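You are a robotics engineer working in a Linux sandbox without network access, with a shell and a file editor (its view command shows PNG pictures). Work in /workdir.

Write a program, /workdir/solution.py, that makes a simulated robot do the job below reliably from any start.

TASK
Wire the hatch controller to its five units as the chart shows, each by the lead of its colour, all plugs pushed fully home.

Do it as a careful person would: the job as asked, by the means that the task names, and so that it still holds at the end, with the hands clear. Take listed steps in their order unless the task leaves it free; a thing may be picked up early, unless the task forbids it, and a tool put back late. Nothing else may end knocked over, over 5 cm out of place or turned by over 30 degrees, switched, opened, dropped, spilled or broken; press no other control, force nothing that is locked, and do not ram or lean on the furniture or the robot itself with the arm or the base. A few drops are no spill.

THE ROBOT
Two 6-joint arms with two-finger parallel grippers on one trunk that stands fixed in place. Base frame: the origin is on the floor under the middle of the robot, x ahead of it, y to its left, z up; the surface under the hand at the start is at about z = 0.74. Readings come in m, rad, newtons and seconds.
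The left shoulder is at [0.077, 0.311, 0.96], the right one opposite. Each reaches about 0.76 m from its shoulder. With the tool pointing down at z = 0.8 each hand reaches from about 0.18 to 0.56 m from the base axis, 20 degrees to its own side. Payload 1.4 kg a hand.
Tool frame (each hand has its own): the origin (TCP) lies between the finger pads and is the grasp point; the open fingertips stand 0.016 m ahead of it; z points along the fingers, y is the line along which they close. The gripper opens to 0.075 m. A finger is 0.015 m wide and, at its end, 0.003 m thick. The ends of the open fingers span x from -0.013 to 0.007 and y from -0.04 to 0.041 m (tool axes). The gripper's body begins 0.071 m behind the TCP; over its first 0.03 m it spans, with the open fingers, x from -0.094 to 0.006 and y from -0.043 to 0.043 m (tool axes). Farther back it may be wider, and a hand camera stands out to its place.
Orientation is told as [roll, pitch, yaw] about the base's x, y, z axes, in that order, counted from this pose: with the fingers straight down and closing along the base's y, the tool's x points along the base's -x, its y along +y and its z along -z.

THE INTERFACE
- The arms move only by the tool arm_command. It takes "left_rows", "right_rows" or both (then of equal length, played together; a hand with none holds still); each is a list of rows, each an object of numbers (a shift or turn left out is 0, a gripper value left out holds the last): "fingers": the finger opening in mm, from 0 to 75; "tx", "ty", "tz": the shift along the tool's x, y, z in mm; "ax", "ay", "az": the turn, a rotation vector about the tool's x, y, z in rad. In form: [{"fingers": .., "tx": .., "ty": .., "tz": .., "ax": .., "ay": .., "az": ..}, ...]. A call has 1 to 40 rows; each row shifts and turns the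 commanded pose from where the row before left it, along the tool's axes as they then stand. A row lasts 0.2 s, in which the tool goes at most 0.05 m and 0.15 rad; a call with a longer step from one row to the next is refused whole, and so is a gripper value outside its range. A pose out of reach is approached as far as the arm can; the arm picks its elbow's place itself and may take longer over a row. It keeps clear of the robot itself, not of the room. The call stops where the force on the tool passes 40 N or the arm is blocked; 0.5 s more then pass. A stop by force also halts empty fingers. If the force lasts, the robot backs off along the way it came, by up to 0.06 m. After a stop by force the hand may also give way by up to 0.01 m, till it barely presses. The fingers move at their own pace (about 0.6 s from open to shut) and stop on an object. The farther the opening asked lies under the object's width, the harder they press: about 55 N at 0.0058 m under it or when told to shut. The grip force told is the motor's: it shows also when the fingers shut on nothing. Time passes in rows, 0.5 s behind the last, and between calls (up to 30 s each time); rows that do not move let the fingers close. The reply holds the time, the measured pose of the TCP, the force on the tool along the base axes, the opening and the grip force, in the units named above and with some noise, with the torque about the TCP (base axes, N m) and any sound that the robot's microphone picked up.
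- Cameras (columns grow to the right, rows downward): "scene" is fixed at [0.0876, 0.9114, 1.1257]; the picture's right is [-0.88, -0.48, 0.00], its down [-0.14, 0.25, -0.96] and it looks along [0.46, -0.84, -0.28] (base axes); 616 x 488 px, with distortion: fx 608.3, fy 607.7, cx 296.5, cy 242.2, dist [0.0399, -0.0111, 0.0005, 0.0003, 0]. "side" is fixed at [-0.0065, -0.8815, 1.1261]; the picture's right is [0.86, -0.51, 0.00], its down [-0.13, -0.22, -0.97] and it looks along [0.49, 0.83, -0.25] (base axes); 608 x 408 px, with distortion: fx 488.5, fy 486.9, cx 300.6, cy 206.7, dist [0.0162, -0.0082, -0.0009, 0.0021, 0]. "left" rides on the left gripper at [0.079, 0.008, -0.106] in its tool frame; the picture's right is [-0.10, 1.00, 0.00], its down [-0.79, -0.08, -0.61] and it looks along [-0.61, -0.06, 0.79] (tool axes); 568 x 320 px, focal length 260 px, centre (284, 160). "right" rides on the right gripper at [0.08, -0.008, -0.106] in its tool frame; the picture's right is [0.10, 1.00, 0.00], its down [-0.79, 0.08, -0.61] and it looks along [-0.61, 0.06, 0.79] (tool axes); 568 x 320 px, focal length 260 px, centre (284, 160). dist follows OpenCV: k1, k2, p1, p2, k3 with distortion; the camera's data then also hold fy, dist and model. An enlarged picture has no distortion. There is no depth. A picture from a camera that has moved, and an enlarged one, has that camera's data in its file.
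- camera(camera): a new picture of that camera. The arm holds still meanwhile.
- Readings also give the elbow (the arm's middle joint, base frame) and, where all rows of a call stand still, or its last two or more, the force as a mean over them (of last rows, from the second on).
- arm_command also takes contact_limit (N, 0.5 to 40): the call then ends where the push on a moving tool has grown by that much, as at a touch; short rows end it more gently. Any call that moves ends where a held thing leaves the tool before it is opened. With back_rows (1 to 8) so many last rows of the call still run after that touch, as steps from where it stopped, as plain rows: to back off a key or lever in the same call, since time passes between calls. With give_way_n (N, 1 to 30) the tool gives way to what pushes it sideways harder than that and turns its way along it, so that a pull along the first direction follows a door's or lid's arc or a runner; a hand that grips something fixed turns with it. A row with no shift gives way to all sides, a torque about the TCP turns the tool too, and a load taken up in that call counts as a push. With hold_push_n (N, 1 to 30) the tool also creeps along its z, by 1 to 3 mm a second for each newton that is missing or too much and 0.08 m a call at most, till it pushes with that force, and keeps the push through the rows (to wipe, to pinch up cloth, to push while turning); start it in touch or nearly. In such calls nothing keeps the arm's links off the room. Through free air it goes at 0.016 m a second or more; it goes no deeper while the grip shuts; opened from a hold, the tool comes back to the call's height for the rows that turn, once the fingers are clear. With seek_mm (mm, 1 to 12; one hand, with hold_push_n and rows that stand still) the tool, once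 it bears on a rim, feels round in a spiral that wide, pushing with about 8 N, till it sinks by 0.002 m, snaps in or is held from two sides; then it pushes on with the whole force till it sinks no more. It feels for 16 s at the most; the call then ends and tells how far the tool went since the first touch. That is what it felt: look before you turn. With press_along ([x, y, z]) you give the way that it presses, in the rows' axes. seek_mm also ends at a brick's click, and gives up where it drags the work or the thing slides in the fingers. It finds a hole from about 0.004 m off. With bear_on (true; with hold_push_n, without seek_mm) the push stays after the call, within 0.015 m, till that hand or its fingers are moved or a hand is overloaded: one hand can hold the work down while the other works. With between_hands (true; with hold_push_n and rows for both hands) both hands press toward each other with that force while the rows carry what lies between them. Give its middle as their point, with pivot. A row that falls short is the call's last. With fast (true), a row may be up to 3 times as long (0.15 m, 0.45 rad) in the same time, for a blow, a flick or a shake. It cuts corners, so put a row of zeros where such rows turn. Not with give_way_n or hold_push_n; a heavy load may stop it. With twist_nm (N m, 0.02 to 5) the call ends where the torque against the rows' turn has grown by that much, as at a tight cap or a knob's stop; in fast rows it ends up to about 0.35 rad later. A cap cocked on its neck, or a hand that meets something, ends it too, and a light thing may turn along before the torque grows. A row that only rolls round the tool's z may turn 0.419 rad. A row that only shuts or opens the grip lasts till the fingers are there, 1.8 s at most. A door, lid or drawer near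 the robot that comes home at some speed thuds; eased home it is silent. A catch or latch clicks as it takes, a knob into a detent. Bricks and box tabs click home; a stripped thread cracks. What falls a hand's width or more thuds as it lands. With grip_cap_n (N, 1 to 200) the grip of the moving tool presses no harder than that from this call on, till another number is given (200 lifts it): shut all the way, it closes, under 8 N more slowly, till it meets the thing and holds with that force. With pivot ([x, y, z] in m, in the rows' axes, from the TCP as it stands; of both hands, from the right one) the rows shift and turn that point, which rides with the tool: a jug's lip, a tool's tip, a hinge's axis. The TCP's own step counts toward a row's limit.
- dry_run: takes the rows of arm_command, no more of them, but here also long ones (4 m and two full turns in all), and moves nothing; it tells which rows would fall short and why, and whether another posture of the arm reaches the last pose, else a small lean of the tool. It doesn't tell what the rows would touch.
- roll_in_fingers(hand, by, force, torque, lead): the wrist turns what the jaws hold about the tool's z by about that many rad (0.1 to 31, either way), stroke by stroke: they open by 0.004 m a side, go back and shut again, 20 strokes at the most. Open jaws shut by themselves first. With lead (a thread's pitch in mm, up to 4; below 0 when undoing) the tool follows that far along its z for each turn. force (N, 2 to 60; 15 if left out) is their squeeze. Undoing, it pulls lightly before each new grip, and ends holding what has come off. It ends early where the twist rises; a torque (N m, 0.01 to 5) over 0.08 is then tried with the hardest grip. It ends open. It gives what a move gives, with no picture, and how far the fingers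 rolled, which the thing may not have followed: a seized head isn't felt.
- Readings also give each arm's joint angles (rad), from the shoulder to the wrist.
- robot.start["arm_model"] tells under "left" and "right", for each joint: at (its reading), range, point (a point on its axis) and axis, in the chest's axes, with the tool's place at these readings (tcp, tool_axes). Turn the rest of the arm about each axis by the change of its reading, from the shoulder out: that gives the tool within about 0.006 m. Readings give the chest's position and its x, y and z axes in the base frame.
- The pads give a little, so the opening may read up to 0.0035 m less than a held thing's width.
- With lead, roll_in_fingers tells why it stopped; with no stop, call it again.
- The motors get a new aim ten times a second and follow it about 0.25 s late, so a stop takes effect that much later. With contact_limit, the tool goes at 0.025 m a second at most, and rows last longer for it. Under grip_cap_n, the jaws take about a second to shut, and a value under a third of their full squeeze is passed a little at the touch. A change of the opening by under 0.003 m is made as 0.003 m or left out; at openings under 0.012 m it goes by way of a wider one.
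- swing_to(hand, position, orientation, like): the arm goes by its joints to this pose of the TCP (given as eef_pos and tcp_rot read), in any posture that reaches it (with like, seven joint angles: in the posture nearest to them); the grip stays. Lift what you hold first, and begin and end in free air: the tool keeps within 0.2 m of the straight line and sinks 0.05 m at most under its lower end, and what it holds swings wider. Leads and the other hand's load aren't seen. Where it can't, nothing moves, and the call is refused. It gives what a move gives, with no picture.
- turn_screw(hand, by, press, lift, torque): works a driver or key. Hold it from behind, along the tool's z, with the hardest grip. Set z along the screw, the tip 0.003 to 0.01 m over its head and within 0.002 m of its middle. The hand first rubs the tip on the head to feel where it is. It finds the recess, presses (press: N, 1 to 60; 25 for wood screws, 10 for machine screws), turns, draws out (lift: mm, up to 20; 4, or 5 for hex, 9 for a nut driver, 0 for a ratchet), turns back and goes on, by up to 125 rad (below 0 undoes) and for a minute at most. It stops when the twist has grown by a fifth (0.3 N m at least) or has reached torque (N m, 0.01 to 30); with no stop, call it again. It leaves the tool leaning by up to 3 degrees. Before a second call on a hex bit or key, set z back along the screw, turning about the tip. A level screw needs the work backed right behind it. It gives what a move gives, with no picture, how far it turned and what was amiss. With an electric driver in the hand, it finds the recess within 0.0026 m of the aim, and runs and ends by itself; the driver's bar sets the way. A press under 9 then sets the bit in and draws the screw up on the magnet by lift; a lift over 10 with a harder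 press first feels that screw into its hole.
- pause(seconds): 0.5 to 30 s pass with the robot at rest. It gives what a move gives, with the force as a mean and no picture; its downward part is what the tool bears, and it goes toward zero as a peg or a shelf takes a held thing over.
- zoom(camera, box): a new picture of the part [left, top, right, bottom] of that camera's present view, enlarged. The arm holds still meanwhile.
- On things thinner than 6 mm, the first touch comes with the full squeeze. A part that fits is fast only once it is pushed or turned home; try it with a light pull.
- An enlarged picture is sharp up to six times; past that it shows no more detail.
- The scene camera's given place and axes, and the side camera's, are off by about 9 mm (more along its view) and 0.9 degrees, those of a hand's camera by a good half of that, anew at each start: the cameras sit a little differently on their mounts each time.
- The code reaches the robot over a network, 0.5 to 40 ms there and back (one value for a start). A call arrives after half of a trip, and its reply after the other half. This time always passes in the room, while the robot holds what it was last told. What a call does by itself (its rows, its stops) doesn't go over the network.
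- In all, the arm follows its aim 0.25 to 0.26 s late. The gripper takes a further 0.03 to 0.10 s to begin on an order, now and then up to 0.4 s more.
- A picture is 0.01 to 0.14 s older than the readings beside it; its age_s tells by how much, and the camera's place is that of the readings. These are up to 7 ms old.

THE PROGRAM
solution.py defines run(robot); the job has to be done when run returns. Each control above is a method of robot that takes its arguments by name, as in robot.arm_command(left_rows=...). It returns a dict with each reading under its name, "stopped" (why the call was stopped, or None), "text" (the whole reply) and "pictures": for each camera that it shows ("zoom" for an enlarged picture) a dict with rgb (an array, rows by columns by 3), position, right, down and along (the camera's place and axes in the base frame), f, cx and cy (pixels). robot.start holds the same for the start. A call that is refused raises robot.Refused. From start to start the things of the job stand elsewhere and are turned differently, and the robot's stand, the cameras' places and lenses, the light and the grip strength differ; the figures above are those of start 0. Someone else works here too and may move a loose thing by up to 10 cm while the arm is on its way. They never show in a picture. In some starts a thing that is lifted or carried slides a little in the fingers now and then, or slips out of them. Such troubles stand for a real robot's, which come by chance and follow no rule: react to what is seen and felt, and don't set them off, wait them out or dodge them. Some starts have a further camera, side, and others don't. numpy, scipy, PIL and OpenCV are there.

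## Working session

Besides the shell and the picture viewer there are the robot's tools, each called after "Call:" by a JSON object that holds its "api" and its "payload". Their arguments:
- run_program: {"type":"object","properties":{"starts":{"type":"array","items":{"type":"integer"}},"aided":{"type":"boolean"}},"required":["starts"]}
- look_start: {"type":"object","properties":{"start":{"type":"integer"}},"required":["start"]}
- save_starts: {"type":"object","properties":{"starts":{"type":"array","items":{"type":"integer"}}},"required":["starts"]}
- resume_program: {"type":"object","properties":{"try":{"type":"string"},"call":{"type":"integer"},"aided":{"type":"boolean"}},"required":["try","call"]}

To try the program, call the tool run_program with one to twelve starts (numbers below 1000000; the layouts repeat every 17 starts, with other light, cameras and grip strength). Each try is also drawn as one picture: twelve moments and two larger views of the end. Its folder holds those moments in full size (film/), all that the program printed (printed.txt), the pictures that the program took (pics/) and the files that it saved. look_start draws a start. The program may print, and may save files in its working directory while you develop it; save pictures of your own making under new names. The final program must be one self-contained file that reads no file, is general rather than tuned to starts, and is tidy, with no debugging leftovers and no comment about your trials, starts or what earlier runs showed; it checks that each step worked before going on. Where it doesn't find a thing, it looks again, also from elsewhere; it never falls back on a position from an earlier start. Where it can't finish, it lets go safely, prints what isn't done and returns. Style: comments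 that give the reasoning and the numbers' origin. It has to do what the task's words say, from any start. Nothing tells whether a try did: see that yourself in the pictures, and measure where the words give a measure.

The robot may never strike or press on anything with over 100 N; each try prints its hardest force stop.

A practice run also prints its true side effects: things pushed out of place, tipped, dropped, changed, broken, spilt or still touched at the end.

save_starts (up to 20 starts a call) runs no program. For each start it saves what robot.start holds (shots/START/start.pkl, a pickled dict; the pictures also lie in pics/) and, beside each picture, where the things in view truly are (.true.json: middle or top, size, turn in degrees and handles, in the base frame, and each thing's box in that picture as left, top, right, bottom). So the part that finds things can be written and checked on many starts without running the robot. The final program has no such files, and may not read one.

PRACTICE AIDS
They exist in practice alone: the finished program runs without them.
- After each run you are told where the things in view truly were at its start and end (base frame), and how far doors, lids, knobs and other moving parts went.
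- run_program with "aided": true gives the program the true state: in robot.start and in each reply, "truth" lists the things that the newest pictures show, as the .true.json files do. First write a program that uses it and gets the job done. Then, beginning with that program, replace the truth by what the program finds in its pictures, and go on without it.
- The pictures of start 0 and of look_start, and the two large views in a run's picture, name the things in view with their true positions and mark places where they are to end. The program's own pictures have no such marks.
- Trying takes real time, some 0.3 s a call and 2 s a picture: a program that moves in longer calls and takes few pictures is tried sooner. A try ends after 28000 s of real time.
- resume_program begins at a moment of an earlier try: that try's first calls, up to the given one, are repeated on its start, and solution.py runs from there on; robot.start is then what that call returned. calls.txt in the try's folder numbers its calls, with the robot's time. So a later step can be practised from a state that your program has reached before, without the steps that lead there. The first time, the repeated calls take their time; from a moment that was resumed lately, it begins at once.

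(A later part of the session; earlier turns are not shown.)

```bash
cd /workdir; cat parts/80_job.py
```

```text
# ---------------------------------------------------------------- the job

# The wiring chart: each lead's colour and the two sockets that it joins.
WIRING = {"white": ("LAMP", "port 3"), "green": ("SENSOR", "port 2"), "red": ("MOTOR", "port 1"),
          "yellow": ("port 5", "SCREEN"), "blue": ("port 4", "READER")}
# The task leaves the order free. In this one no finished lead comes to lie over the plugs that wait
# in front of the row, and those are gone before yellow and red are brought across from its ends.
ORDER = ("port 4", "LAMP", "port 3", "SENSOR", "port 2", "READER", "SCREEN", "port 5", "MOTOR", "port 1")
LANE = 0.17   # the farthest before the fronts that a plug is laid: still well on the table
# Two plugs that lie side by side have their cable behind them in a loop with this centre and radius.
LOOP_BACK, LOOP_RADIUS = 0.13, 0.095
WAITING = 0.07   # before the fronts, where a plug waits for its turn: its loop is then on the table
# Where the hand cameras look from: x, y outward, z of the TCP, yaw outward and tilt in degrees.
# Parked, the shut fingers hide only the chart.
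PARK = (0.22, 0.44, 1.0, -26, 10)
LOOKOUTS = [(0.45, 0.42, 0.95, -12, 5), (0.28, 0.10, 0.96, -10, 0), (0.46, 0.49, 0.92, -55, 5),
            (0.26, 0.14, 0.90, -30, -15), (0.30, 0.50, 0.96, 30, 0), (0.28, 0.30, 0.96, 0, 0)]
PLAIN_GROUND = [(0.30, 0.42, 0.85, 20, 0), (0.27, 0.36, 0.85, 0, 0), (0.33, 0.48, 0.85, 40, 0),
                (0.28, 0.45, 0.82, -30, 0), (0.30, 0.25, 0.82, 60, 0)]
INSPECTIONS = [(0.40, 0.15, 0.93, 0, 22), (0.40, 0.28, 0.90, 0, 30), (0.40, 0.04, 0.90, 0, 30)]
PANEL_VIEWS = [(0.33, 0.13, 0.92, -8, 35), (0.36, -0.05, 0.86, 0, 30), (0.35, 0.20, 0.86, 15, 45),
               (0.36, 0.24, 0.85, -25, 20), (0.36, 0.33, 0.83, -5, 35)]
Sighting = namedtuple("Sighting", "place share look")   # share: of the plug's outline, that agrees with the picture


def station(arm, x, y, z, yaw, tilt):
    """A pose to look from; tilted further if this arm's wrist doesn't bend enough for it."""
    tools = [tool_pose((x, arm.outward * y, z), arm.outward * yaw * DEG, (tilt + more) * DEG) for more in (0, 4, 8, 12)]
    return max(tools, key=lambda tool: min(arm.slack(tool), 0.1))


def lead_of(name):
    """A socket's plug, the socket at its lead's other end, and 1 if it is the right one of the two, else -1."""
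    colour, ends = next(item for item in WIRING.items() if name in item[1])
    other = ends[1 - ends.index(name)]
    return PLUGS[colour], other, np.sign(SOCKETS[name][0] - SOCKETS[other][0])


class Job:
    def __init__(self, robot):
        self.cal = Calibration(robot.start)
        self.table = Table(self.cal)
        adrift = set()
        self.arms = [Arm(robot, self.table, side, adrift) for side in SIDES]
        self.load = None   # the arm that has taken a plug, the plug, and its pose in the tool's frame
        self.mishaps = []   # the holds of the last tries in a row at which no plug was taken up
        self.shifts = 0     # how often a plug has been laid down on its way to the present socket
        self.checked = set()   # the plugs whose leads are out of the way of those that wait
        self.proud = {}   # the sockets whose plugs the last inspection saw standing out, and by how much
        self.tip = 56 * DEG   # the roll with which a plug that lay on its side is let go

    def survey(self):
        """Calibrate each arm by looks at its own fingertips and, from several sides, at the panel."""
        pictures = []
        for arm in self.arms:
            arm.move(station(arm, *PARK))
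        for arm in self.arms:
            for place in PLAIN_GROUND:
                arm.move(station(arm, *place), fingers=60 * MM)
                if arm.measure_fingertips():
                    break
            found = False
            for place in PANEL_VIEWS:
                arm.move(station(arm, *place), fingers=20 * MM)
                look = arm.look()
                ahead = (self.cal.panel[0, 3], arm.tool[1, 3], self.cal.panel[2, 3])
                row = arm.frame.pixels(carry(inverse(arm.camera), ahead))[1]
                for share in (0.25, 0.75):
                    arm.crop(look, np.array([share * arm.frame.size[0], row]), 2)
                found = found or self.cal.add_first(look) > 0
                if found:
                    pictures.append((look, look.shots[0]))
                    self.cal.add(look)
                    trace("survey", arm.side, arm.learn(look))
            arm.move(station(arm, *PARK), fingers=0)
            if not found:
                raise Hindered(f"the {arm.side} camera doesn't find the controller")
        self.table.find_chart(pictures)
        trace("panel", self.cal.values[24:27] / MM, self.cal.values[27] / DEG, "chart", self.table.chart, self.cal.fingertips.keys())

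    def overlook(self, arm):
        """All that a hand camera sees, in four enlarged pictures that overlap by a plug's length."""
        look = arm.look()
        shots = [arm.crop(look, arm.frame.size * corner, 1.8) for corner in product((0, 1), repeat=2)]
        arm.learn(look)
        views = [self.table.view(look, shot) for shot in shots]
        self.table.views += views
        return look, views

    def scan(self, arm, plug, found):
        """Add the loose plugs of a lead that an arm sees to those found so far; tells how much of it shows."""
        look, views = self.overlook(arm)
        tried = list(self.table.phantoms)
        for spot in (spot for view in views for spot in thick_spots(view, plug)):
            known = tried + [carry(fit.place, plug.middle) for fit in found if fit.share > 0.75]
            in_reach = norm((spot - arm.chain.points[0])[:2]) < 0.72 and spot[1] * arm.outward > -0.12
            on_table = self.table.across(spot)[0] < 0.29 and not self.table.under_chart(spot)
            if in_reach and on_table and all(norm(spot - other) > 15 * MM for other in known):
                tried.append(spot)
                place, share = recognise(self.table.view(look, arm.enlarge(look, spot, 6)), plug, spot, FLAT)
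                if place is not None:
                    # A plug that lies up on a cable seems up to 42 mm from where another camera saw it.
                    apart = [norm(carry(place - fit.place, plug.middle)) / (11 * MM if fit.look is look else 42 * MM)
                             for fit in found]
                    same = [found.pop(int(np.argmin(apart)))] if min(apart, default=1) < 1 else []
                    found.append(max(same + [Sighting(place, share, look)], key=lambda fit: fit.share))
        return sum(view.lead(plug.colour).sum() for view in views)

    def find(self, plug, count):
        """The poses of a lead's loose plugs. Looks from other places too while some are missing."""
        table = self.table
        found = [Sighting(place, 1.0, None) for colour, place in table.sightings.items() if colour == plug.colour]
        table.views, table.sightings = [], {}
        seen = {arm: self.scan(arm, plug, found) for arm in self.arms}
        for pair in zip(LOOKOUTS[::2], LOOKOUTS[1::2]):
            for arm in sorted(self.arms, key=seen.get, reverse=True):
                for lookout in pair:
                    if len(found) < count:
                        trace("LOOKOUT", arm.side, lookout)
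                        arm.travel(station(arm, *lookout))
                        self.scan(arm, plug, found)
                self.park(arm)
        if not found:
            table.phantoms = []
            raise Hindered(f"no loose {plug.colour} plug is to be seen")
        trace("FOUND", plug.colour, *[where(self, place) + "%.2f" % share for place, share, _ in found], truth(self, plug))
        return [unrolled(fit.place) for fit in sorted(found, key=lambda fit: -fit.share)[:count]]

    def park(self, arm):
        if distance(arm.tool, station(arm, *PARK)) > 0.03:
            lift(arm)
            arm.travel(station(arm, *PARK))
            arm.set_fingers(0)

    def pluggers(self, name):
        """The arms that can push a plug into a socket, the nearer first. The elbow must stay bent."""
        tool = self.cal.socket(name) @ holding(lead_of(name)[0], PLUGGING_HOLDS[0][0])
        unused = {arm: arm.chain.postures(tool)[1] for arm in self.arms}
        arms = sorted(self.arms, key=unused.get, reverse=True)
        return [arm for arm in arms if arm is arms[0] or unused[arm] > 36 * MM]

    def places_to_lay(self, plug, mate):
        """Poses on the table in front of the row and beside it, and what cables near them cost."""
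        cell = 3 * MM
        depth, right = np.meshgrid(np.arange(-0.12, LANE + 0.05, cell), np.arange(-0.52, 0.52, cell))
        ground = self.table.spot(depth, right, 2.5 * MM)
        taken = np.any([cables(self.table.views, ground + height * MM * UP, plug) for height in (0, 8, 16)], axis=0)
        for name in self.table.home:   # from a socket, a cable runs straight and high for 0.1 m
            taken |= (np.abs(right - SOCKETS[name][0] * MM) < cell) & (depth < 0.1)
        if mate is not None:
            taken |= norm(ground - carry(mate, plug.middle)) < 25 * MM
        room = cv2.distanceTransform((~taken).astype(np.uint8), cv2.DIST_L2, 0) * cell
        ground, room, depth = (a[::5, ::5] for a in (ground, room, depth))
        fit = (depth < LANE + 5 * MM) & (np.abs(ground[..., 1]) < 0.48) & (self.table.clearance(ground) > 50 * MM)
        turns = np.array([level_pose((0, 0, 0), yaw) @ pose(-plug.middle) for yaw in np.arange(0, 360, 10) * DEG])
        places = np.tile(turns, (fit.sum(), 1, 1, 1))
        places[..., :3, 3] += ground[fit][:, None] + (plug.height / 2 - 2.5 * MM) * UP
        crowding = 4 * np.maximum(35 * MM - room[fit], 0)
        return places.reshape(-1, 4, 4), np.repeat(crowding, len(turns))

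    def staging_cost(self, name, mate, goals):
        """How ill places suit a plug that is then to be taken to its socket, counted as a distance (m)."""
        plug, other, _ = lead_of(name)
        middles = (goals @ np.r_[plug.middle, 1])[:, :3]
        depth, right = self.table.across(middles)
        apart = np.zeros(len(goals)) if mate is None else right - self.right_of(mate)
        too_short = False
        if self.behind(mate):   # only a tow to about the middle brings that one round the row's end
            way = np.sign(self.right_of(mate))
            apart, too_short = np.full(len(goals), -way), way * right > 0.03
        # A lead is a springy U. It turns a plug that is let go to within 30 degrees of pointing away
        # from its mate by about 160 degrees for each metre that lies between them.
        sprung = -160 * DEG * np.clip(apart, -0.36, 0.36)
        laid = wrap(tool_yaw(goals) - sprung)
        swing = Rotation.from_rotvec((np.clip(laid, -30 * DEG, 30 * DEG) / 2 - laid)[:, None] * UP).as_matrix()
        rests = goals.copy()
        rests[:, :3, :3] = swing @ goals[:, :3, :3]
        rests[:, :3, 3] = middles - rests[:, :3, :3] @ plug.middle
        slack = np.max([arm.slack(rests @ holding(plug, PLUGGING_HOLDS[0][0])) for arm in self.pluggers(name)], axis=0)
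        # Laid over 60 degrees from there, it twists the cable, which may throw either plug on its side.
        cost = (0.15 * np.clip(0.5 - slack, 0, 0.8) + 0.025 * np.abs(laid) + 0.4 * np.maximum(np.abs(laid) - 60 * DEG, 0)
                + 0.3 * np.abs(depth - 0.11) + 0.1 * np.abs(right - SOCKETS[name][0] * MM))
        return cost + too_short + (other in self.table.home) * 3 * np.maximum(np.hypot(depth, apart) - 0.34, 0)

    def best_move(self, plug, place, goals, costs):
        """The cheapest of the goals to which a hand can take a plug: (cost, arm, holds, goal), or None."""
        best = None
        order = np.argsort(costs)
        goals, costs = goals[order], costs[order]
        for (rank, holds), arm in product(enumerate(MOVING_HOLDS), self.arms):
            handicap = rank * MM + 0.1 * self.mishaps.count(holds)
            cheaper = costs + handicap < (best[0] if best else np.inf)
            hold = choose_hold(arm, plug, place, holds) if cheaper.any() else None
            if hold:
                # A hand that went the long way round would put a whole twist into the cable.
                tools = goals @ holding(plug, hold)
                turned = np.abs(tool_yaw(tools) - tool_yaw(place @ holding(plug, hold)))
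                open_to = np.flatnonzero(cheaper & (turned < 100 * DEG))
                first = first_possible(arm, tools[open_to], 30 * MM, 0.16)
                if first is not None:
                    best = costs[open_to[first]] + handicap, arm, holds, goals[open_to[first]]
        return best

    def pick_up(self, arm, plug, place, holds):
        self.mishaps.append(holds)
        held = take(arm, plug, place, holds)
        self.load, self.mishaps = (arm, plug, held), []
        if held_on_its_side(arm, plug):
            raise Hindered(f"the {plug.colour} plug lies on its side and has to be tipped over")
        return held

    def right_of(self, place):
        return self.table.across(place[:3, 3])[1]

    def behind(self, place):
        """Whether there is a plug that would catch on the row if it were dragged straight to the middle."""
        if place is None:
            return False
        depth, right = self.table.across(place[:3, 3])
        return depth < -5 * MM or depth < 0.08 and abs(right) > ROW_END

    def shift(self, plug, place, mate, move):
        cost, arm, holds, goal = move
        trace("SHIFT", plug.colour, arm.side, where(self, place), "->", where(self, goal), round(cost, 3), show(holds[0]))
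        held = self.pick_up(arm, plug, place, holds)
        if self.behind(mate):
            tow(arm, held, mate, goal)
        lay_down(arm, plug, held, goal)

    def move_toward(self, plug, place, mate, right):
        """The move that lays a plug to wait about so far to the right, pointing at the row; or None."""
        goals, costs = self.places_to_lay(plug, mate)
        off = norm((goals[:, :3, 3] - self.table.spot(WAITING, right))[:, :2] * (0.5, 1))
        near = off < 30 * MM
        return self.best_move(plug, place, goals[near], (costs + 2 * off + 0.05 * np.abs(tool_yaw(goals)))[near])

    def make_room(self, name, mate, right):
        """Move the leads that have their turn while a plug waits from where its loop will lie; tells if any did.

        Drawn out from under that loop, they would drag it along.
        """
        _, other, end = lead_of(name)
        meanwhile = {lead_of(later)[0] for later in ORDER[ORDER.index(name) + 1:ORDER.index(other)]}
        unchecked = [plug for plug in PLUGS.values() if plug in meanwhile - self.checked]
        for plug in unchecked:
            self.checked.add(plug)
            places = self.find(plug, 2)
            loop = np.mean([self.right_of(place @ pose((-LOOP_BACK, 0, 0))) for place in places])
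            if not -end * self.right_of(mate) < -end * loop < -end * right + LOOP_RADIUS + 30 * MM:
                continue
            for rank, farther in enumerate((0.205, 0.14)):   # its far plug first, so that the lead doesn't cross
                places = sorted(self.find(plug, 2) if rank else places, key=lambda place: end * self.right_of(place))
                move = self.move_toward(plug, places[-rank], places[rank - 1], right - end * farther)
                if move:
                    attempt(self.shift, plug, places[-rank], places[rank - 1], move)
                    self.clear_hands()
        return bool(unchecked)

    def set_aside(self, name, place, mate):
        """Move the mate of the plug that goes to a socket if it can't wait where it lies; tells if there was need."""
        plug, _, end = lead_of(name)
        depth, right = self.table.across(mate[:3, 3])
        # On the far side of the socket it would be buried under its own cable or the next leads.
        beyond = end * (SOCKETS[name][0] * MM - right)
        # A loop that hangs over the table's edge would pull it down once the other plug is carried off.
        hanging = depth > LANE and norm((mate - place)[:3, 3]) < 0.2
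        if beyond > 35 * MM and not hanging:
            return False
        right = SOCKETS[name][0] * MM - end * max(beyond, 60 * MM)
        if self.make_room(name, mate, right):
            return True
        move = self.move_toward(plug, mate, place, right)
        if move:
            self.shift(plug, mate, place, move)
        return bool(move)

    def advance(self, name):
        """Look, and do the next thing toward having a socket's plug home."""
        plug, other, end = lead_of(name)
        places = self.find(plug, 1 if other in self.table.home else 2)
        # The right plug goes to the right socket, so that the cable doesn't cross itself. A lead from
        # behind the row makes a half turn on its way, which exchanges its sides.
        towed = len(places) > 1 and all(map(self.behind, places))
        places.sort(key=lambda place: end * self.right_of(place), reverse=not towed)
        if len(places) > 1 and not towed and len(self.mishaps) < 2 and self.set_aside(name, *places):
            return
        unseen = places[0] if other not in self.table.home and self.behind(places[0]) else None   # then it is near
        for place, mate in zip(places, places[::-1] if len(places) > 1 else [unseen]):
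            if not self.behind(mate) and len(self.mishaps) % 3 < 2:
                # The more often laying it down hasn't turned it far enough, the more askew the hand may come.
                for holds, arm in product(PLUGGING_HOLDS[:3 + 2 * self.shifts], self.pluggers(name)):
                    if choose_hold(arm, plug, place, holds):
                        trace("PLUG", name, plug.colour, arm.side, where(self, place), show(holds[0]))
                        return plug_in(arm, plug, self.pick_up(arm, plug, place, holds), name)
            goals, costs = self.places_to_lay(plug, mate)
            costs += self.staging_cost(name, self.cal.socket(other) if other in self.table.home else mate, goals)
            move = self.best_move(plug, place, goals, costs)
            if move:
                self.shifts += 1
                return self.shift(plug, place, mate, move)
        raise Hindered(f"the {plug.colour} plug lies where no hand can take it")

    def put_back(self):
        """Lay a plug that a hand still holds on the nearest free ground, flat if it was on its side."""
        arm, plug, held = self.load
        arm.anchor()
        if not (arm.shutting and has_grip(arm, plug)):
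            return
        place = arm.tool @ held
        if abs(self.table.across(place[:3, 3])[0]) < 25 * MM and place[2, 3] > self.cal.table + 25 * MM:
            arm.move(pose(-25 * MM * place[:3, 0]) @ arm.tool, step=0.01, touching=True)   # out of a socket
        goals, costs = self.places_to_lay(plug, None)
        costs += norm((goals - place)[:, :3, 3]) + 0.1 * np.abs(wrap(tool_yaw(goals) - heading(place)))
        if held_on_its_side(arm, plug):
            # It topples from 40 degrees on. Should the cable's twist throw it back, the other way is next.
            goals, self.tip = goals @ pose(axes=turn((self.tip, 0, 0))), -self.tip
        goals = goals[np.argsort(costs)]
        first = first_possible(arm, goals @ inverse(held), 30 * MM, SPARE)
        if first is None:
            raise Hindered(f"there is no place for the {plug.colour} plug")
        trace("PUTBACK", where(self, place), "->", where(self, goals[first]), round(goals[first][2, 1], 2))
        lay_down(arm, plug, held, goals[first])

    def clear_hands(self):
        if self.load:
            persist(self.put_back)
            self.load = None
        for arm in self.arms:
            if arm.shutting and arm.opening > 1.5 * MM:
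                persist(arm.set_fingers, min(arm.opening + 2 * LEEWAY, 75 * MM))
            persist(self.park, arm)

    def inspect(self):
        """Look at the plugs that were pushed home: strike those that are gone, and note those that stand out."""
        shorts = dict.fromkeys(self.table.home, np.inf)
        for place, arm in product(INSPECTIONS, self.arms):
            near = [name for name in ORDER if shorts.get(name, 0) > HOME and self.pluggers(name)[0] is arm]
            if near:
                arm.travel(station(arm, *place))
                look = arm.look_at_panel()
                arm.learn(look)
                for name in near:
                    shorts[name] = min(shorts[name], standing_out(arm, look, lead_of(name)[0], name))
                self.park(arm)
        self.table.home = {name for name, short in shorts.items() if short < np.inf}
        self.proud = {name: shorts[name] for name in ORDER if HOME < shorts.get(name, 0) < np.inf}

    def wire(self):
        self.survey()
        for _ in range(3):
            for name, short in self.proud.items():
                attempt(reseat, self.pluggers(name)[0], lead_of(name)[0], name, short)
                self.clear_hands()
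            for name in ORDER:
                self.mishaps, self.shifts, self.table.sightings, self.table.phantoms = [], 0, {}, []
                for _ in range(9):
                    if name not in self.table.home:
                        checkpoint(self, name)
                        attempt(self.advance, name)
                        self.clear_hands()
            checkpoint(self, "inspect")
            attempt(self.inspect)
            self.clear_hands()
            if not self.left_to_do():
                break

    def left_to_do(self):
        return [name for name in ORDER if name not in self.table.home or name in self.proud]


def attempt(step, *arguments):
    try:
        step(*arguments)
        return True
    except Hindered as trouble:
        print(f"Trying anew: {trouble}.")
        return False


def persist(step, *arguments):
    return any(attempt(step, *arguments) for _ in range(3))


def run(robot):
    job = Job(robot)
    attempt(job.wire)
    missing = [f"{lead_of(name)[0].colour} in {name}" for name in job.left_to_do()]
    print("Not done: " + ", ".join(missing) + "." if missing else "Done: all ten plugs are seen to be home.")
```

```bash
cd /workdir; cat parts/20_panel.py parts/30_calibration.py parts/35_fingers.py
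```

```text
# ---------------------------------------------------------------- the row of boxes
# The six boxes are bolted down with their fronts in one plane, the "panel". Its frame has the
# origin in the mouth of port 3, x into the sockets and z up. Places on the fronts are (u, v) in mm,
# to the right and upward; they are the equipment's dimensions, measured in rectified close-ups.

SOCKET_HEIGHT = 38 * MM   # of all ten sockets, over the table
SOCKETS = {               # u, and the hole's diameter or its width and height
    "LAMP": (-300, (6.5,)), "SENSOR": (-222, (4.5,)), "MOTOR": (-150, (6.5,)),
    "port 1": (-76, (6.5,)), "port 2": (-38, (4.5,)), "port 3": (0, (6.5,)),
    "port 4": (38, (13.2, 5.7)), "port 5": (76, (13.0, 9.0)),
    "SCREEN": (180, (13.0, 9.0)), "READER": (295, (13.2, 5.7)),
}
DIGITS = {                # the pen strokes, 2 mm wide, of the number 20 mm over each port
    "port 1": [(-2.4, 3.8), (0.3, 4.8), (0.3, -4.6), (-2.5, -4.6), (2.9, -4.6)],
    "port 2": [(-2.8, 3.5), (-1.2, 4.8), (1.1, 4.7), (2.4, 3.4), (2.1, 1.2), (-1.9, -2.5),
               (-3.0, -4.4), (2.6, -4.6)],
    "port 3": [(-2.6, 3.9), (-0.6, 5.1), (1.9, 4.4), (2.4, 2.3), (0.3, 0.3), (2.7, -1.5),
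               (2.1, -3.9), (-0.7, -4.7), (-2.8, -3.3)],
    "port 4": [(1.8, -4.5), (1.4, 5.2), (-3.8, -2.0), (3.1, -2.4)],
    "port 5": [(2.0, 4.9), (-2.6, 4.7), (-2.8, 0.6), (1.1, 1.1), (2.8, -0.8), (2.1, -3.8),
               (-0.7, -4.7), (-2.9, -3.5)],
}


def on_front(u, v):
    """Panel coordinates of places (u, v) on the fronts."""
    u, v = np.broadcast_arrays(u, v)
    return np.stack([np.zeros(u.shape), -u * MM, v * MM], axis=-1)


def box_distance(points, half, radius):
    """Signed distance from a box with rounded edges, in two or three dimensions."""
    d = np.abs(points) - (np.asarray(half) - radius)
    return norm(np.maximum(d, 0)) + np.minimum(d.max(axis=-1), 0) - radius


def draw_front(name, du, v):
    """How the front looks round one socket (0 dark to 1 light), du mm to the right of it."""
    places = np.stack([du, v], axis=-1)
    size = np.array(SOCKETS[name][1])
    dark = norm(places) - size[0] / 2 if len(size) == 1 else box_distance(places, size / 2, 0)
    if name in DIGITS:
        stroke = np.array(DIGITS[name]) + (0, 20)
        for a, b in zip(stroke, stroke[1:]):
            along = np.clip((places - a) @ (b - a) / norm(b - a) ** 2, 0, 1)
            dark = np.minimum(dark, norm(places - a - along[..., None] * (b - a)) - 1)
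    elif name != "LAMP":   # the dark units have a light patch and a light label; the lamp is light
        light = np.minimum(box_distance(places - (0, 0.1), (13.07, 10.15), 3.5),
                           box_distance(places - (0, -23.1), (17.12, 7.17), 0))
        dark = np.minimum(dark, -light)
    return np.clip(0.5 + dark / 0.3, 0, 1).astype(np.float32)


def list_marks():
    """Small windows (socket, du, v, half width, half height) that can each be found alone."""
    marks = []
    for name, (_, size) in SOCKETS.items():
        marks.append((name, 0, 0, size[0] / 2 + 2.5, size[-1] / 2 + 2.5))
        if name in DIGITS:
            marks.append((name, 0, 20, 6, 7.5))
        elif name != "LAMP":
            for way in (-1, 1):
                marks += [(name, 12 * way, 0, 3.5, 12.5), (name, 17.3 * way, -23, 2, 9.5)]
    return marks


MARKS = list_marks()


def grid(half_width, half_height, step):
    """Offsets (to the right, upward) of a picture's samples from its middle."""
    columns, rows = int(round(half_width / step)), int(round(half_height / step))
    return np.meshgrid(np.arange(-columns, columns + 1) * step, np.arange(rows, -rows - 1, -1) * step)


def match_marks(shots, panel, reach, marks=MARKS):
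    """Find marks within reach mm of where the panel's pose in the camera's frame puts them.

    Gives {mark: (point on the panel, slopes of the ray to it, their standard deviation)}.
    """
    step, found = 0.25, {}
    for mark in marks:
        name, du, v, half_width, half_height = mark
        u = SOCKETS[name][0] + du
        seen = carry(panel, on_front(u, v))
        if seen[2] < 0.05 or seen @ panel[:3, 0] < 0.4 * norm(seen):   # behind, or too grazing
            continue
        corners = carry(panel, on_front(u + half_width * np.array([-1, 1, 1, -1]),
                                        v + half_height * np.array([1, 1, -1, -1])))
        showing = [s for s in shots if s.shows(s.pixels(corners)).all()]
        if not showing:
            continue
        shot = max(showing, key=lambda s: s.f)
        pixel = seen[2] / shot.f / MM
        if pixel > 1.6:
            continue
        gu, gv = grid(half_width, half_height, step)
        pattern = blur(draw_front(name, du + gu, v + gv), 0.65 * pixel / step)
        gu, gv = grid(gu.max() + reach, gv.max() + reach, step)
        patch = sample(shot.grey, shot.pixels(carry(panel, on_front(u + gu, v + gv))))
        score = cv2.matchTemplate(blur(patch, 0.6), blur(pattern, 0.6), cv2.TM_CCOEFF_NORMED)
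        row, col = np.unravel_index(score.argmax(), score.shape)
        inner = 0 < row < score.shape[0] - 1 and 0 < col < score.shape[1] - 1
        window = patch[row:row + pattern.shape[0], col:col + pattern.shape[1]]
        # A finger, plug or cable over the mark spoils the likeness or the contrast.
        if not inner or score[row, col] < 0.88 or window.std() < 0.3 * pattern.std() * window.mean():
            continue
        shift_u = (col + peak_shift(*score[row, col - 1:col + 2]) - score.shape[1] // 2) * step
        shift_v = (score.shape[0] // 2 - row - peak_shift(*score[row - 1:row + 2, col])) * step
        ray = carry(panel, on_front(u + shift_u, v + shift_v))
        sigma = np.hypot(0.15 / shot.f, 0.06 * MM / seen[2])   # the picture's and the model's share
        found[mark] = (on_front(u, v), ray[:2] / ray[2], sigma)
    return found


def find_controller(shot, camera):
    """Search a picture for the controller's five holes and numbers.

    The camera's read pose can be 6 degrees off, so the fronts are tried at several rolls as well
    as distances and yaws. Gives the likeness and the panel's pose as this camera pose sees it.
    """
    step = 1.6
    du, v = grid(88, 19.2, step / 4)
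    pattern = np.min([draw_front(n, du - SOCKETS[n][0], v + 10) for n in DIGITS], axis=0)
    pattern = blur(1 - pattern, 1.6 * 4 / step)[::4, ::4]
    # Thin dark things against their ground, whatever the light.
    ground = cv2.morphologyEx(shot.grey, cv2.MORPH_CLOSE, disc(shot.f * 0.05))
    ink = blur(np.clip(1 - shot.grey / (ground + 1), 0, 0.6), shot.f * 0.005)
    u, v = grid(320, 70, step)
    places, best = on_front(u, v), (-1.0, None)
    for distance in np.geomspace(0.17, 0.42, 38):
        for roll in np.arange(-10, 10.1, 2) * DEG:
            for yaw in (-7 * DEG, 0, 7 * DEG):
                origin = (camera[0, 3] + distance, camera[1, 3], TABLE_GUESS + SOCKET_HEIGHT)
                plane = pose(origin, turn(yaw * UP) @ turn((roll, 0, 0)))
                flat = sample(ink, shot.pixels(carry(inverse(camera) @ plane, places)))
                score = cv2.matchTemplate(flat, pattern, cv2.TM_CCOEFF_NORMED)
                row, col = np.unravel_index(score.argmax(), score.shape)
                if score[row, col] > best[0]:
                    middle = row + pattern.shape[0] // 2, col + pattern.shape[1] // 2
                    best = float(score[row, col]), plane @ pose(on_front(u[middle], v[middle] - 10))
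    return best


# ---------------------------------------------------------------- calibration by sight
# The joints read a few degrees off and the cameras sit some millimetres off, anew at each start.
# Every look at the panel is kept, and all are fitted together with these unknowns.

TABLE_GUESS = 0.74
# Standard deviations before anything is seen: the brief's 2 to 6 degrees, which lie mostly in the
# base and wrist joints, and its figures for a hand camera's mount.
JOINT_DOUBT = np.array([2.0, 0.8, 0.8, 3.0, 2.0, 3.0]) * DEG
MOUNT_DOUBT = np.array([6 * MM] * 3 + [0.35 * DEG] * 3)
PANEL_DOUBT = np.array([0.3, 0.3, 2 * MM, 20 * DEG])
# What is left from one posture to the next: play in the gears, by joint.
PLAY = np.array([0.08, 0.04, 0.04, 0.08, 0.1, 0.12]) * DEG
# The links bend under their weight: rad per N m about each joint, and masses (kg) for that torque.
BENDING = np.array([0, 0.05, 0.03, 0.4, 0.8, 0.8]) * DEG
LINK_MASSES = np.array([0, 1.5, 1.0, 0.45, 0.4, 0.7])
# The point of a fingertip that the hand camera sees foremost: tool x, y past the opening, z.
FINGERTIP = np.array([5.5, 2.3, 17.0]) * MM


class Look:
    """What one hand camera saw while its arm stood still."""

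    def __init__(self, side, q, opening):
        self.side, self.q, self.opening = side, q, opening
        self.shots, self.marks = [], {}
        self.play = np.zeros(6)


def ray_residuals(camera, points, slopes, sigmas, tolerance):
    """Weighted misses of rays, and their derivative by a shift of the points."""
    seen = carry(inverse(camera), points)
    ideal = seen[:, :2] / seen[:, 2:]
    weight = 1 / np.hypot(sigmas, norm(ideal - slopes) / tolerance)   # Cauchy: strays count little
    by_seen = np.concatenate([np.broadcast_to(np.eye(2), (len(seen), 2, 2)), -ideal[:, :, None]], axis=2)
    by_point = by_seen @ camera[:3, :3].T * (weight / seen[:, 2])[:, None, None]
    return ((ideal - slopes) * weight[:, None]).ravel(), by_point


class Calibration:
    """Where the tools, the cameras and the panel truly are."""

    def __init__(self, start):
        self.chains = {s: Chain(start, s) for s in SIDES}
        self.given_mounts = {}
        for side in SIDES:
            p = start["pictures"][side]
            axes = turn(turn_vector(np.column_stack([p["right"], p["down"], p["along"]])))
            self.given_mounts[side] = inverse(self.chains[side].tool) @ pose(p["position"], axes)
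        # For each arm six joint offsets and the mount's shift and turn; then the panel's x, y, z, yaw.
        self.expected = np.r_[np.zeros(24), 0.5, 0.0, TABLE_GUESS + SOCKET_HEIGHT, 0.0]
        self.doubt = np.r_[np.tile(np.r_[JOINT_DOUBT, MOUNT_DOUBT], 2), PANEL_DOUBT]
        self.values = self.expected.copy()
        self.looks = []
        self.fingertips = {}   # side: (points in the tool's frame, slopes, standard deviations)

    def arm_values(self, side):
        return self.values[12 * SIDES.index(side):][:12]

    @property
    def panel(self):
        return level_pose(self.values[24:27], self.values[27])

    @property
    def table(self):
        return self.values[26] - SOCKET_HEIGHT

    def socket(self, name):
        return self.panel @ pose(on_front(SOCKETS[name][0], 0))

    def mount(self, side):
        values = self.arm_values(side)
        given = self.given_mounts[side]
        return pose(given[:3, 3] + values[6:9], turn(values[9:12]) @ given[:3, :3])

    def joint_errors(self, side, q):
        """True less read joint angles."""
        tool, points, axes = self.chains[side].links(q)
        centres = (points + np.vstack([points[1:], tool[:3, 3]])) / 2
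        levers = np.triu(np.einsum("ijk,ik->ij", centres - points[:, None], axes @ skew(UP)))
        return self.arm_values(side)[:6] + BENDING * 9.81 * (levers @ LINK_MASSES)

    def links(self, side, q, play=0.0):
        return self.chains[side].links(q + self.joint_errors(side, q) + play)

    def tool(self, look):
        return self.links(look.side, look.q, look.play)[0]

    def camera(self, look):
        return self.tool(look) @ self.mount(look.side)

    def _linearise(self, look, tolerance):
        points, slopes, sigmas = (np.array(a) for a in zip(*look.marks.values()))
        tool, pivots, axes = self.links(look.side, look.q, look.play)
        camera, panel = tool @ self.mount(look.side), self.panel
        points = carry(panel, points)
        miss, by_point = ray_residuals(camera, points, slopes, sigmas, tolerance)
        moves = np.zeros((len(points), 3, 28))   # of each point relative to the camera
        first = 12 * SIDES.index(look.side)
        moves[:, :, first:first + 6] = np.cross(points[:, None] - pivots, axes).transpose(0, 2, 1)
        moves[:, :, first + 6:first + 9] = -tool[:3, :3]
        moves[:, :, first + 9:first + 12] = skew(points - camera[:3, 3]) @ tool[:3, :3]
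        moves[:, :, 24:27] = np.eye(3)
        moves[:, :, 27] = np.cross(UP, points - panel[:3, 3])
        return miss, (by_point @ moves).reshape(-1, 28), first

    def fit(self, tolerances=(3, 2)):
        """One Gauss-Newton step per tolerance (in standard deviations) for stray matches."""
        for tolerance in tolerances:
            normal = np.diag(self.doubt ** -2)
            slope = normal @ (self.values - self.expected)
            for side, (points, slopes, sigmas) in self.fingertips.items():
                mount, first = self.mount(side), 12 * SIDES.index(side) + 6
                miss, by_point = ray_residuals(mount, points, slopes, sigmas, 1e3)
                jac = np.concatenate([-by_point, by_point @ skew(points - mount[:3, 3])], 2).reshape(-1, 6)
                normal[first:first + 6, first:first + 6] += jac.T @ jac
                slope[first:first + 6] += jac.T @ miss
            plays = []
            for look in (k for k in self.looks if k.marks):
                # Each look's own play is eliminated (Schur complement), and recovered below.
                miss, jac, first = self._linearise(look, tolerance)
                own = jac[:, first:first + 6]
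                spread = np.linalg.inv(own.T @ own + np.diag(PLAY ** -2))
                shared, own_slope = own.T @ jac, own.T @ miss + look.play / PLAY ** 2
                normal += jac.T @ jac - shared.T @ spread @ shared
                slope += jac.T @ miss - shared.T @ spread @ own_slope
                plays.append((look, spread, shared, own_slope))
            step = -np.linalg.solve(normal, slope)
            self.values += step
            for look, spread, shared, own_slope in plays:
                look.play = look.play - spread @ (own_slope + shared @ step)

    def misses(self, look):
        """How far each mark of a look lies from the fitted model, in standard deviations."""
        panel = inverse(self.camera(look)) @ self.panel
        misses = {}
        for mark, (point, slopes, sigma) in look.marks.items():
            seen = carry(panel, point)
            misses[mark] = float(norm(seen[:2] / seen[2] - slopes) / sigma)
        return misses

    def add(self, look, reach=6.0):
        """Match the panel's marks in a look and take it into the fit; tells how many held."""
        if look not in self.looks:
            self.looks.append(look)
        look.marks = match_marks(look.shots, inverse(self.camera(look)) @ self.panel, reach)
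        self.fit((12, 4, 2))
        held = {m: look.marks[m] for m, miss in self.misses(look).items() if miss < 5}
        look.marks = held if len(held) >= 3 else {}
        if not look.marks:
            look.play = np.zeros(6)
        self.fit((2,))
        return len(look.marks)

    def add_first(self, look):
        """As add, for an arm of which nothing is known yet. Changes nothing if it fails."""
        camera = self.camera(look)
        likeness, panel = find_controller(look.shots[0], camera)
        on_controller = [m for m in MARKS if m[0] in DIGITS]
        look.marks = match_marks(look.shots, inverse(camera) @ panel, 5.0, on_controller)
        if likeness < 0.5 or len(look.marks) < 6:
            return 0
        self.looks.append(look)
        self.fit((1e3, 1e3, 100, 10))
        self.add(look)
        return self.add(look)

    def place(self, look):
        """Find only this look's play, for an arm that a contact bends; tells whether that held."""
        look.marks = match_marks(look.shots, inverse(self.camera(look)) @ self.panel, 8.0)
        if len(look.marks) < 3:
            return False
        give = 6 * PLAY
        for tolerance in (100, 12, 4, 2):
            miss, jac, first = self._linearise(look, tolerance)
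            own = jac[:, first:first + 6]
            look.play = look.play - np.linalg.solve(own.T @ own + np.diag(give ** -2),
                                                    own.T @ miss + look.play / give ** 2)
        return sum(miss < 5 for miss in self.misses(look).values()) >= 3


def find_fingertip(shot, mount, point):
    """Slopes of the ray to the fingertip at a point of the tool's frame, dark against the table."""
    to_camera, way = inverse(mount), np.sign(point[1])
    seen = carry(to_camera, point)
    expected, scale = shot.pixels(seen), shot.f / seen[2] * MM
    # The finger's round end is the outline's foremost point, looking ahead and a little outward.
    ahead = shot.pixels(carry(to_camera, point + (0, 0.25 * way * MM, MM))) - expected
    grey = blur(shot.grey, 1.0)
    cut = cv2.threshold(np.minimum(grey, np.percentile(grey, 70)).astype(np.uint8), 0, 1, cv2.THRESH_OTSU)[0]
    dark = cv2.morphologyEx((grey <= cut).astype(np.uint8), cv2.MORPH_OPEN, disc(scale))
    labels = cv2.connectedComponents(dark)[1]
    tips = []
    for label in set(labels[-1]) - {0}:   # the fingers come in over the picture's lower edge
        pixels = np.argwhere(labels == label)[:, ::-1]
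        behind = (pixels @ ahead).max() / norm(ahead) - pixels @ ahead / norm(ahead)
        tip = np.average(pixels, axis=0, weights=np.clip(0.6 - behind / scale, 0, None))
        area = np.sum(norm(pixels - tip) < 6 * scale) / scale ** 2   # mm^2 of the last 6 mm
        if shot.shows(tip, 10) and 18 < area < 40:
            tips.append(tip)
    return shot.slopes(min(tips, key=lambda t: norm(t - expected))) if tips else None


# Sections of a finger, in mm: tool z, least and greatest x, thickness. From the brief and close-ups.
FINGER = np.array([(17.5, -2, 6.5, 3.5), (-3, -18, 7.5, 5.5), (-35, -54, 7.5, 19), (-71, -96, 7.5, 32)])


def finger_corners(way, opening, first):
    """Corners (tool frame) of the piece of a finger between two of its sections."""
    return np.array([(x * MM, way * (opening / 2 + y * MM), z * MM)
                     for z, back, front, thick in FINGER[first:first + 2]
                     for x in (back, front) for y in (0, thick)])


def fill_outline(image, pixels, value=1):
    hull = cv2.convexHull(np.round(np.clip(pixels, -1e4, 1e4) * 16).astype(np.int32))
    cv2.fillConvexPoly(image, hull, value, shift=4)


def gripper_mask(shot, mount, opening):
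    """The pixels that the hand's own gripper hides."""
    mask, to_camera = np.zeros(shot.grey.shape, np.uint8), inverse(mount)
    body = np.array([(x, y, z) for x in (-94, 8) for y in (-75, 75) for z in (-60, -75)]) * MM
    pieces = [finger_corners(way, opening, i) for way in (-1, 1) for i in range(len(FINGER) - 1)]
    for corners in pieces + [body]:
        fill_outline(mask, shot.pixels(carry(to_camera, corners)))
    return cv2.dilate(mask, disc(shot.f * 0.008))


CAMERA_CORNERS = np.array(list(product((64, 94), (-23, 23), (-91, -121)))) * MM   # 15 mm round its place


def hand_points(opening):
    """Points (tool frame) on the edges of the fingers, the gripper's body and the hand camera."""
    edges = np.vstack([np.linspace(*np.split(finger_corners(way, opening, i), 2), 6).reshape(-1, 3)
                       for way in (-1, 1) for i in range(len(FINGER) - 1)])
    backs = (edges[::4] + edges[1::4]) / 2   # a box's corner would fit between a finger's two rear edges
    body = np.array(list(product((-94, -60, -27, 6), (-48, 0, 48), (-71, -100, -135, -170)))) * MM
    return np.vstack([edges, backs, body, CAMERA_CORNERS])
```

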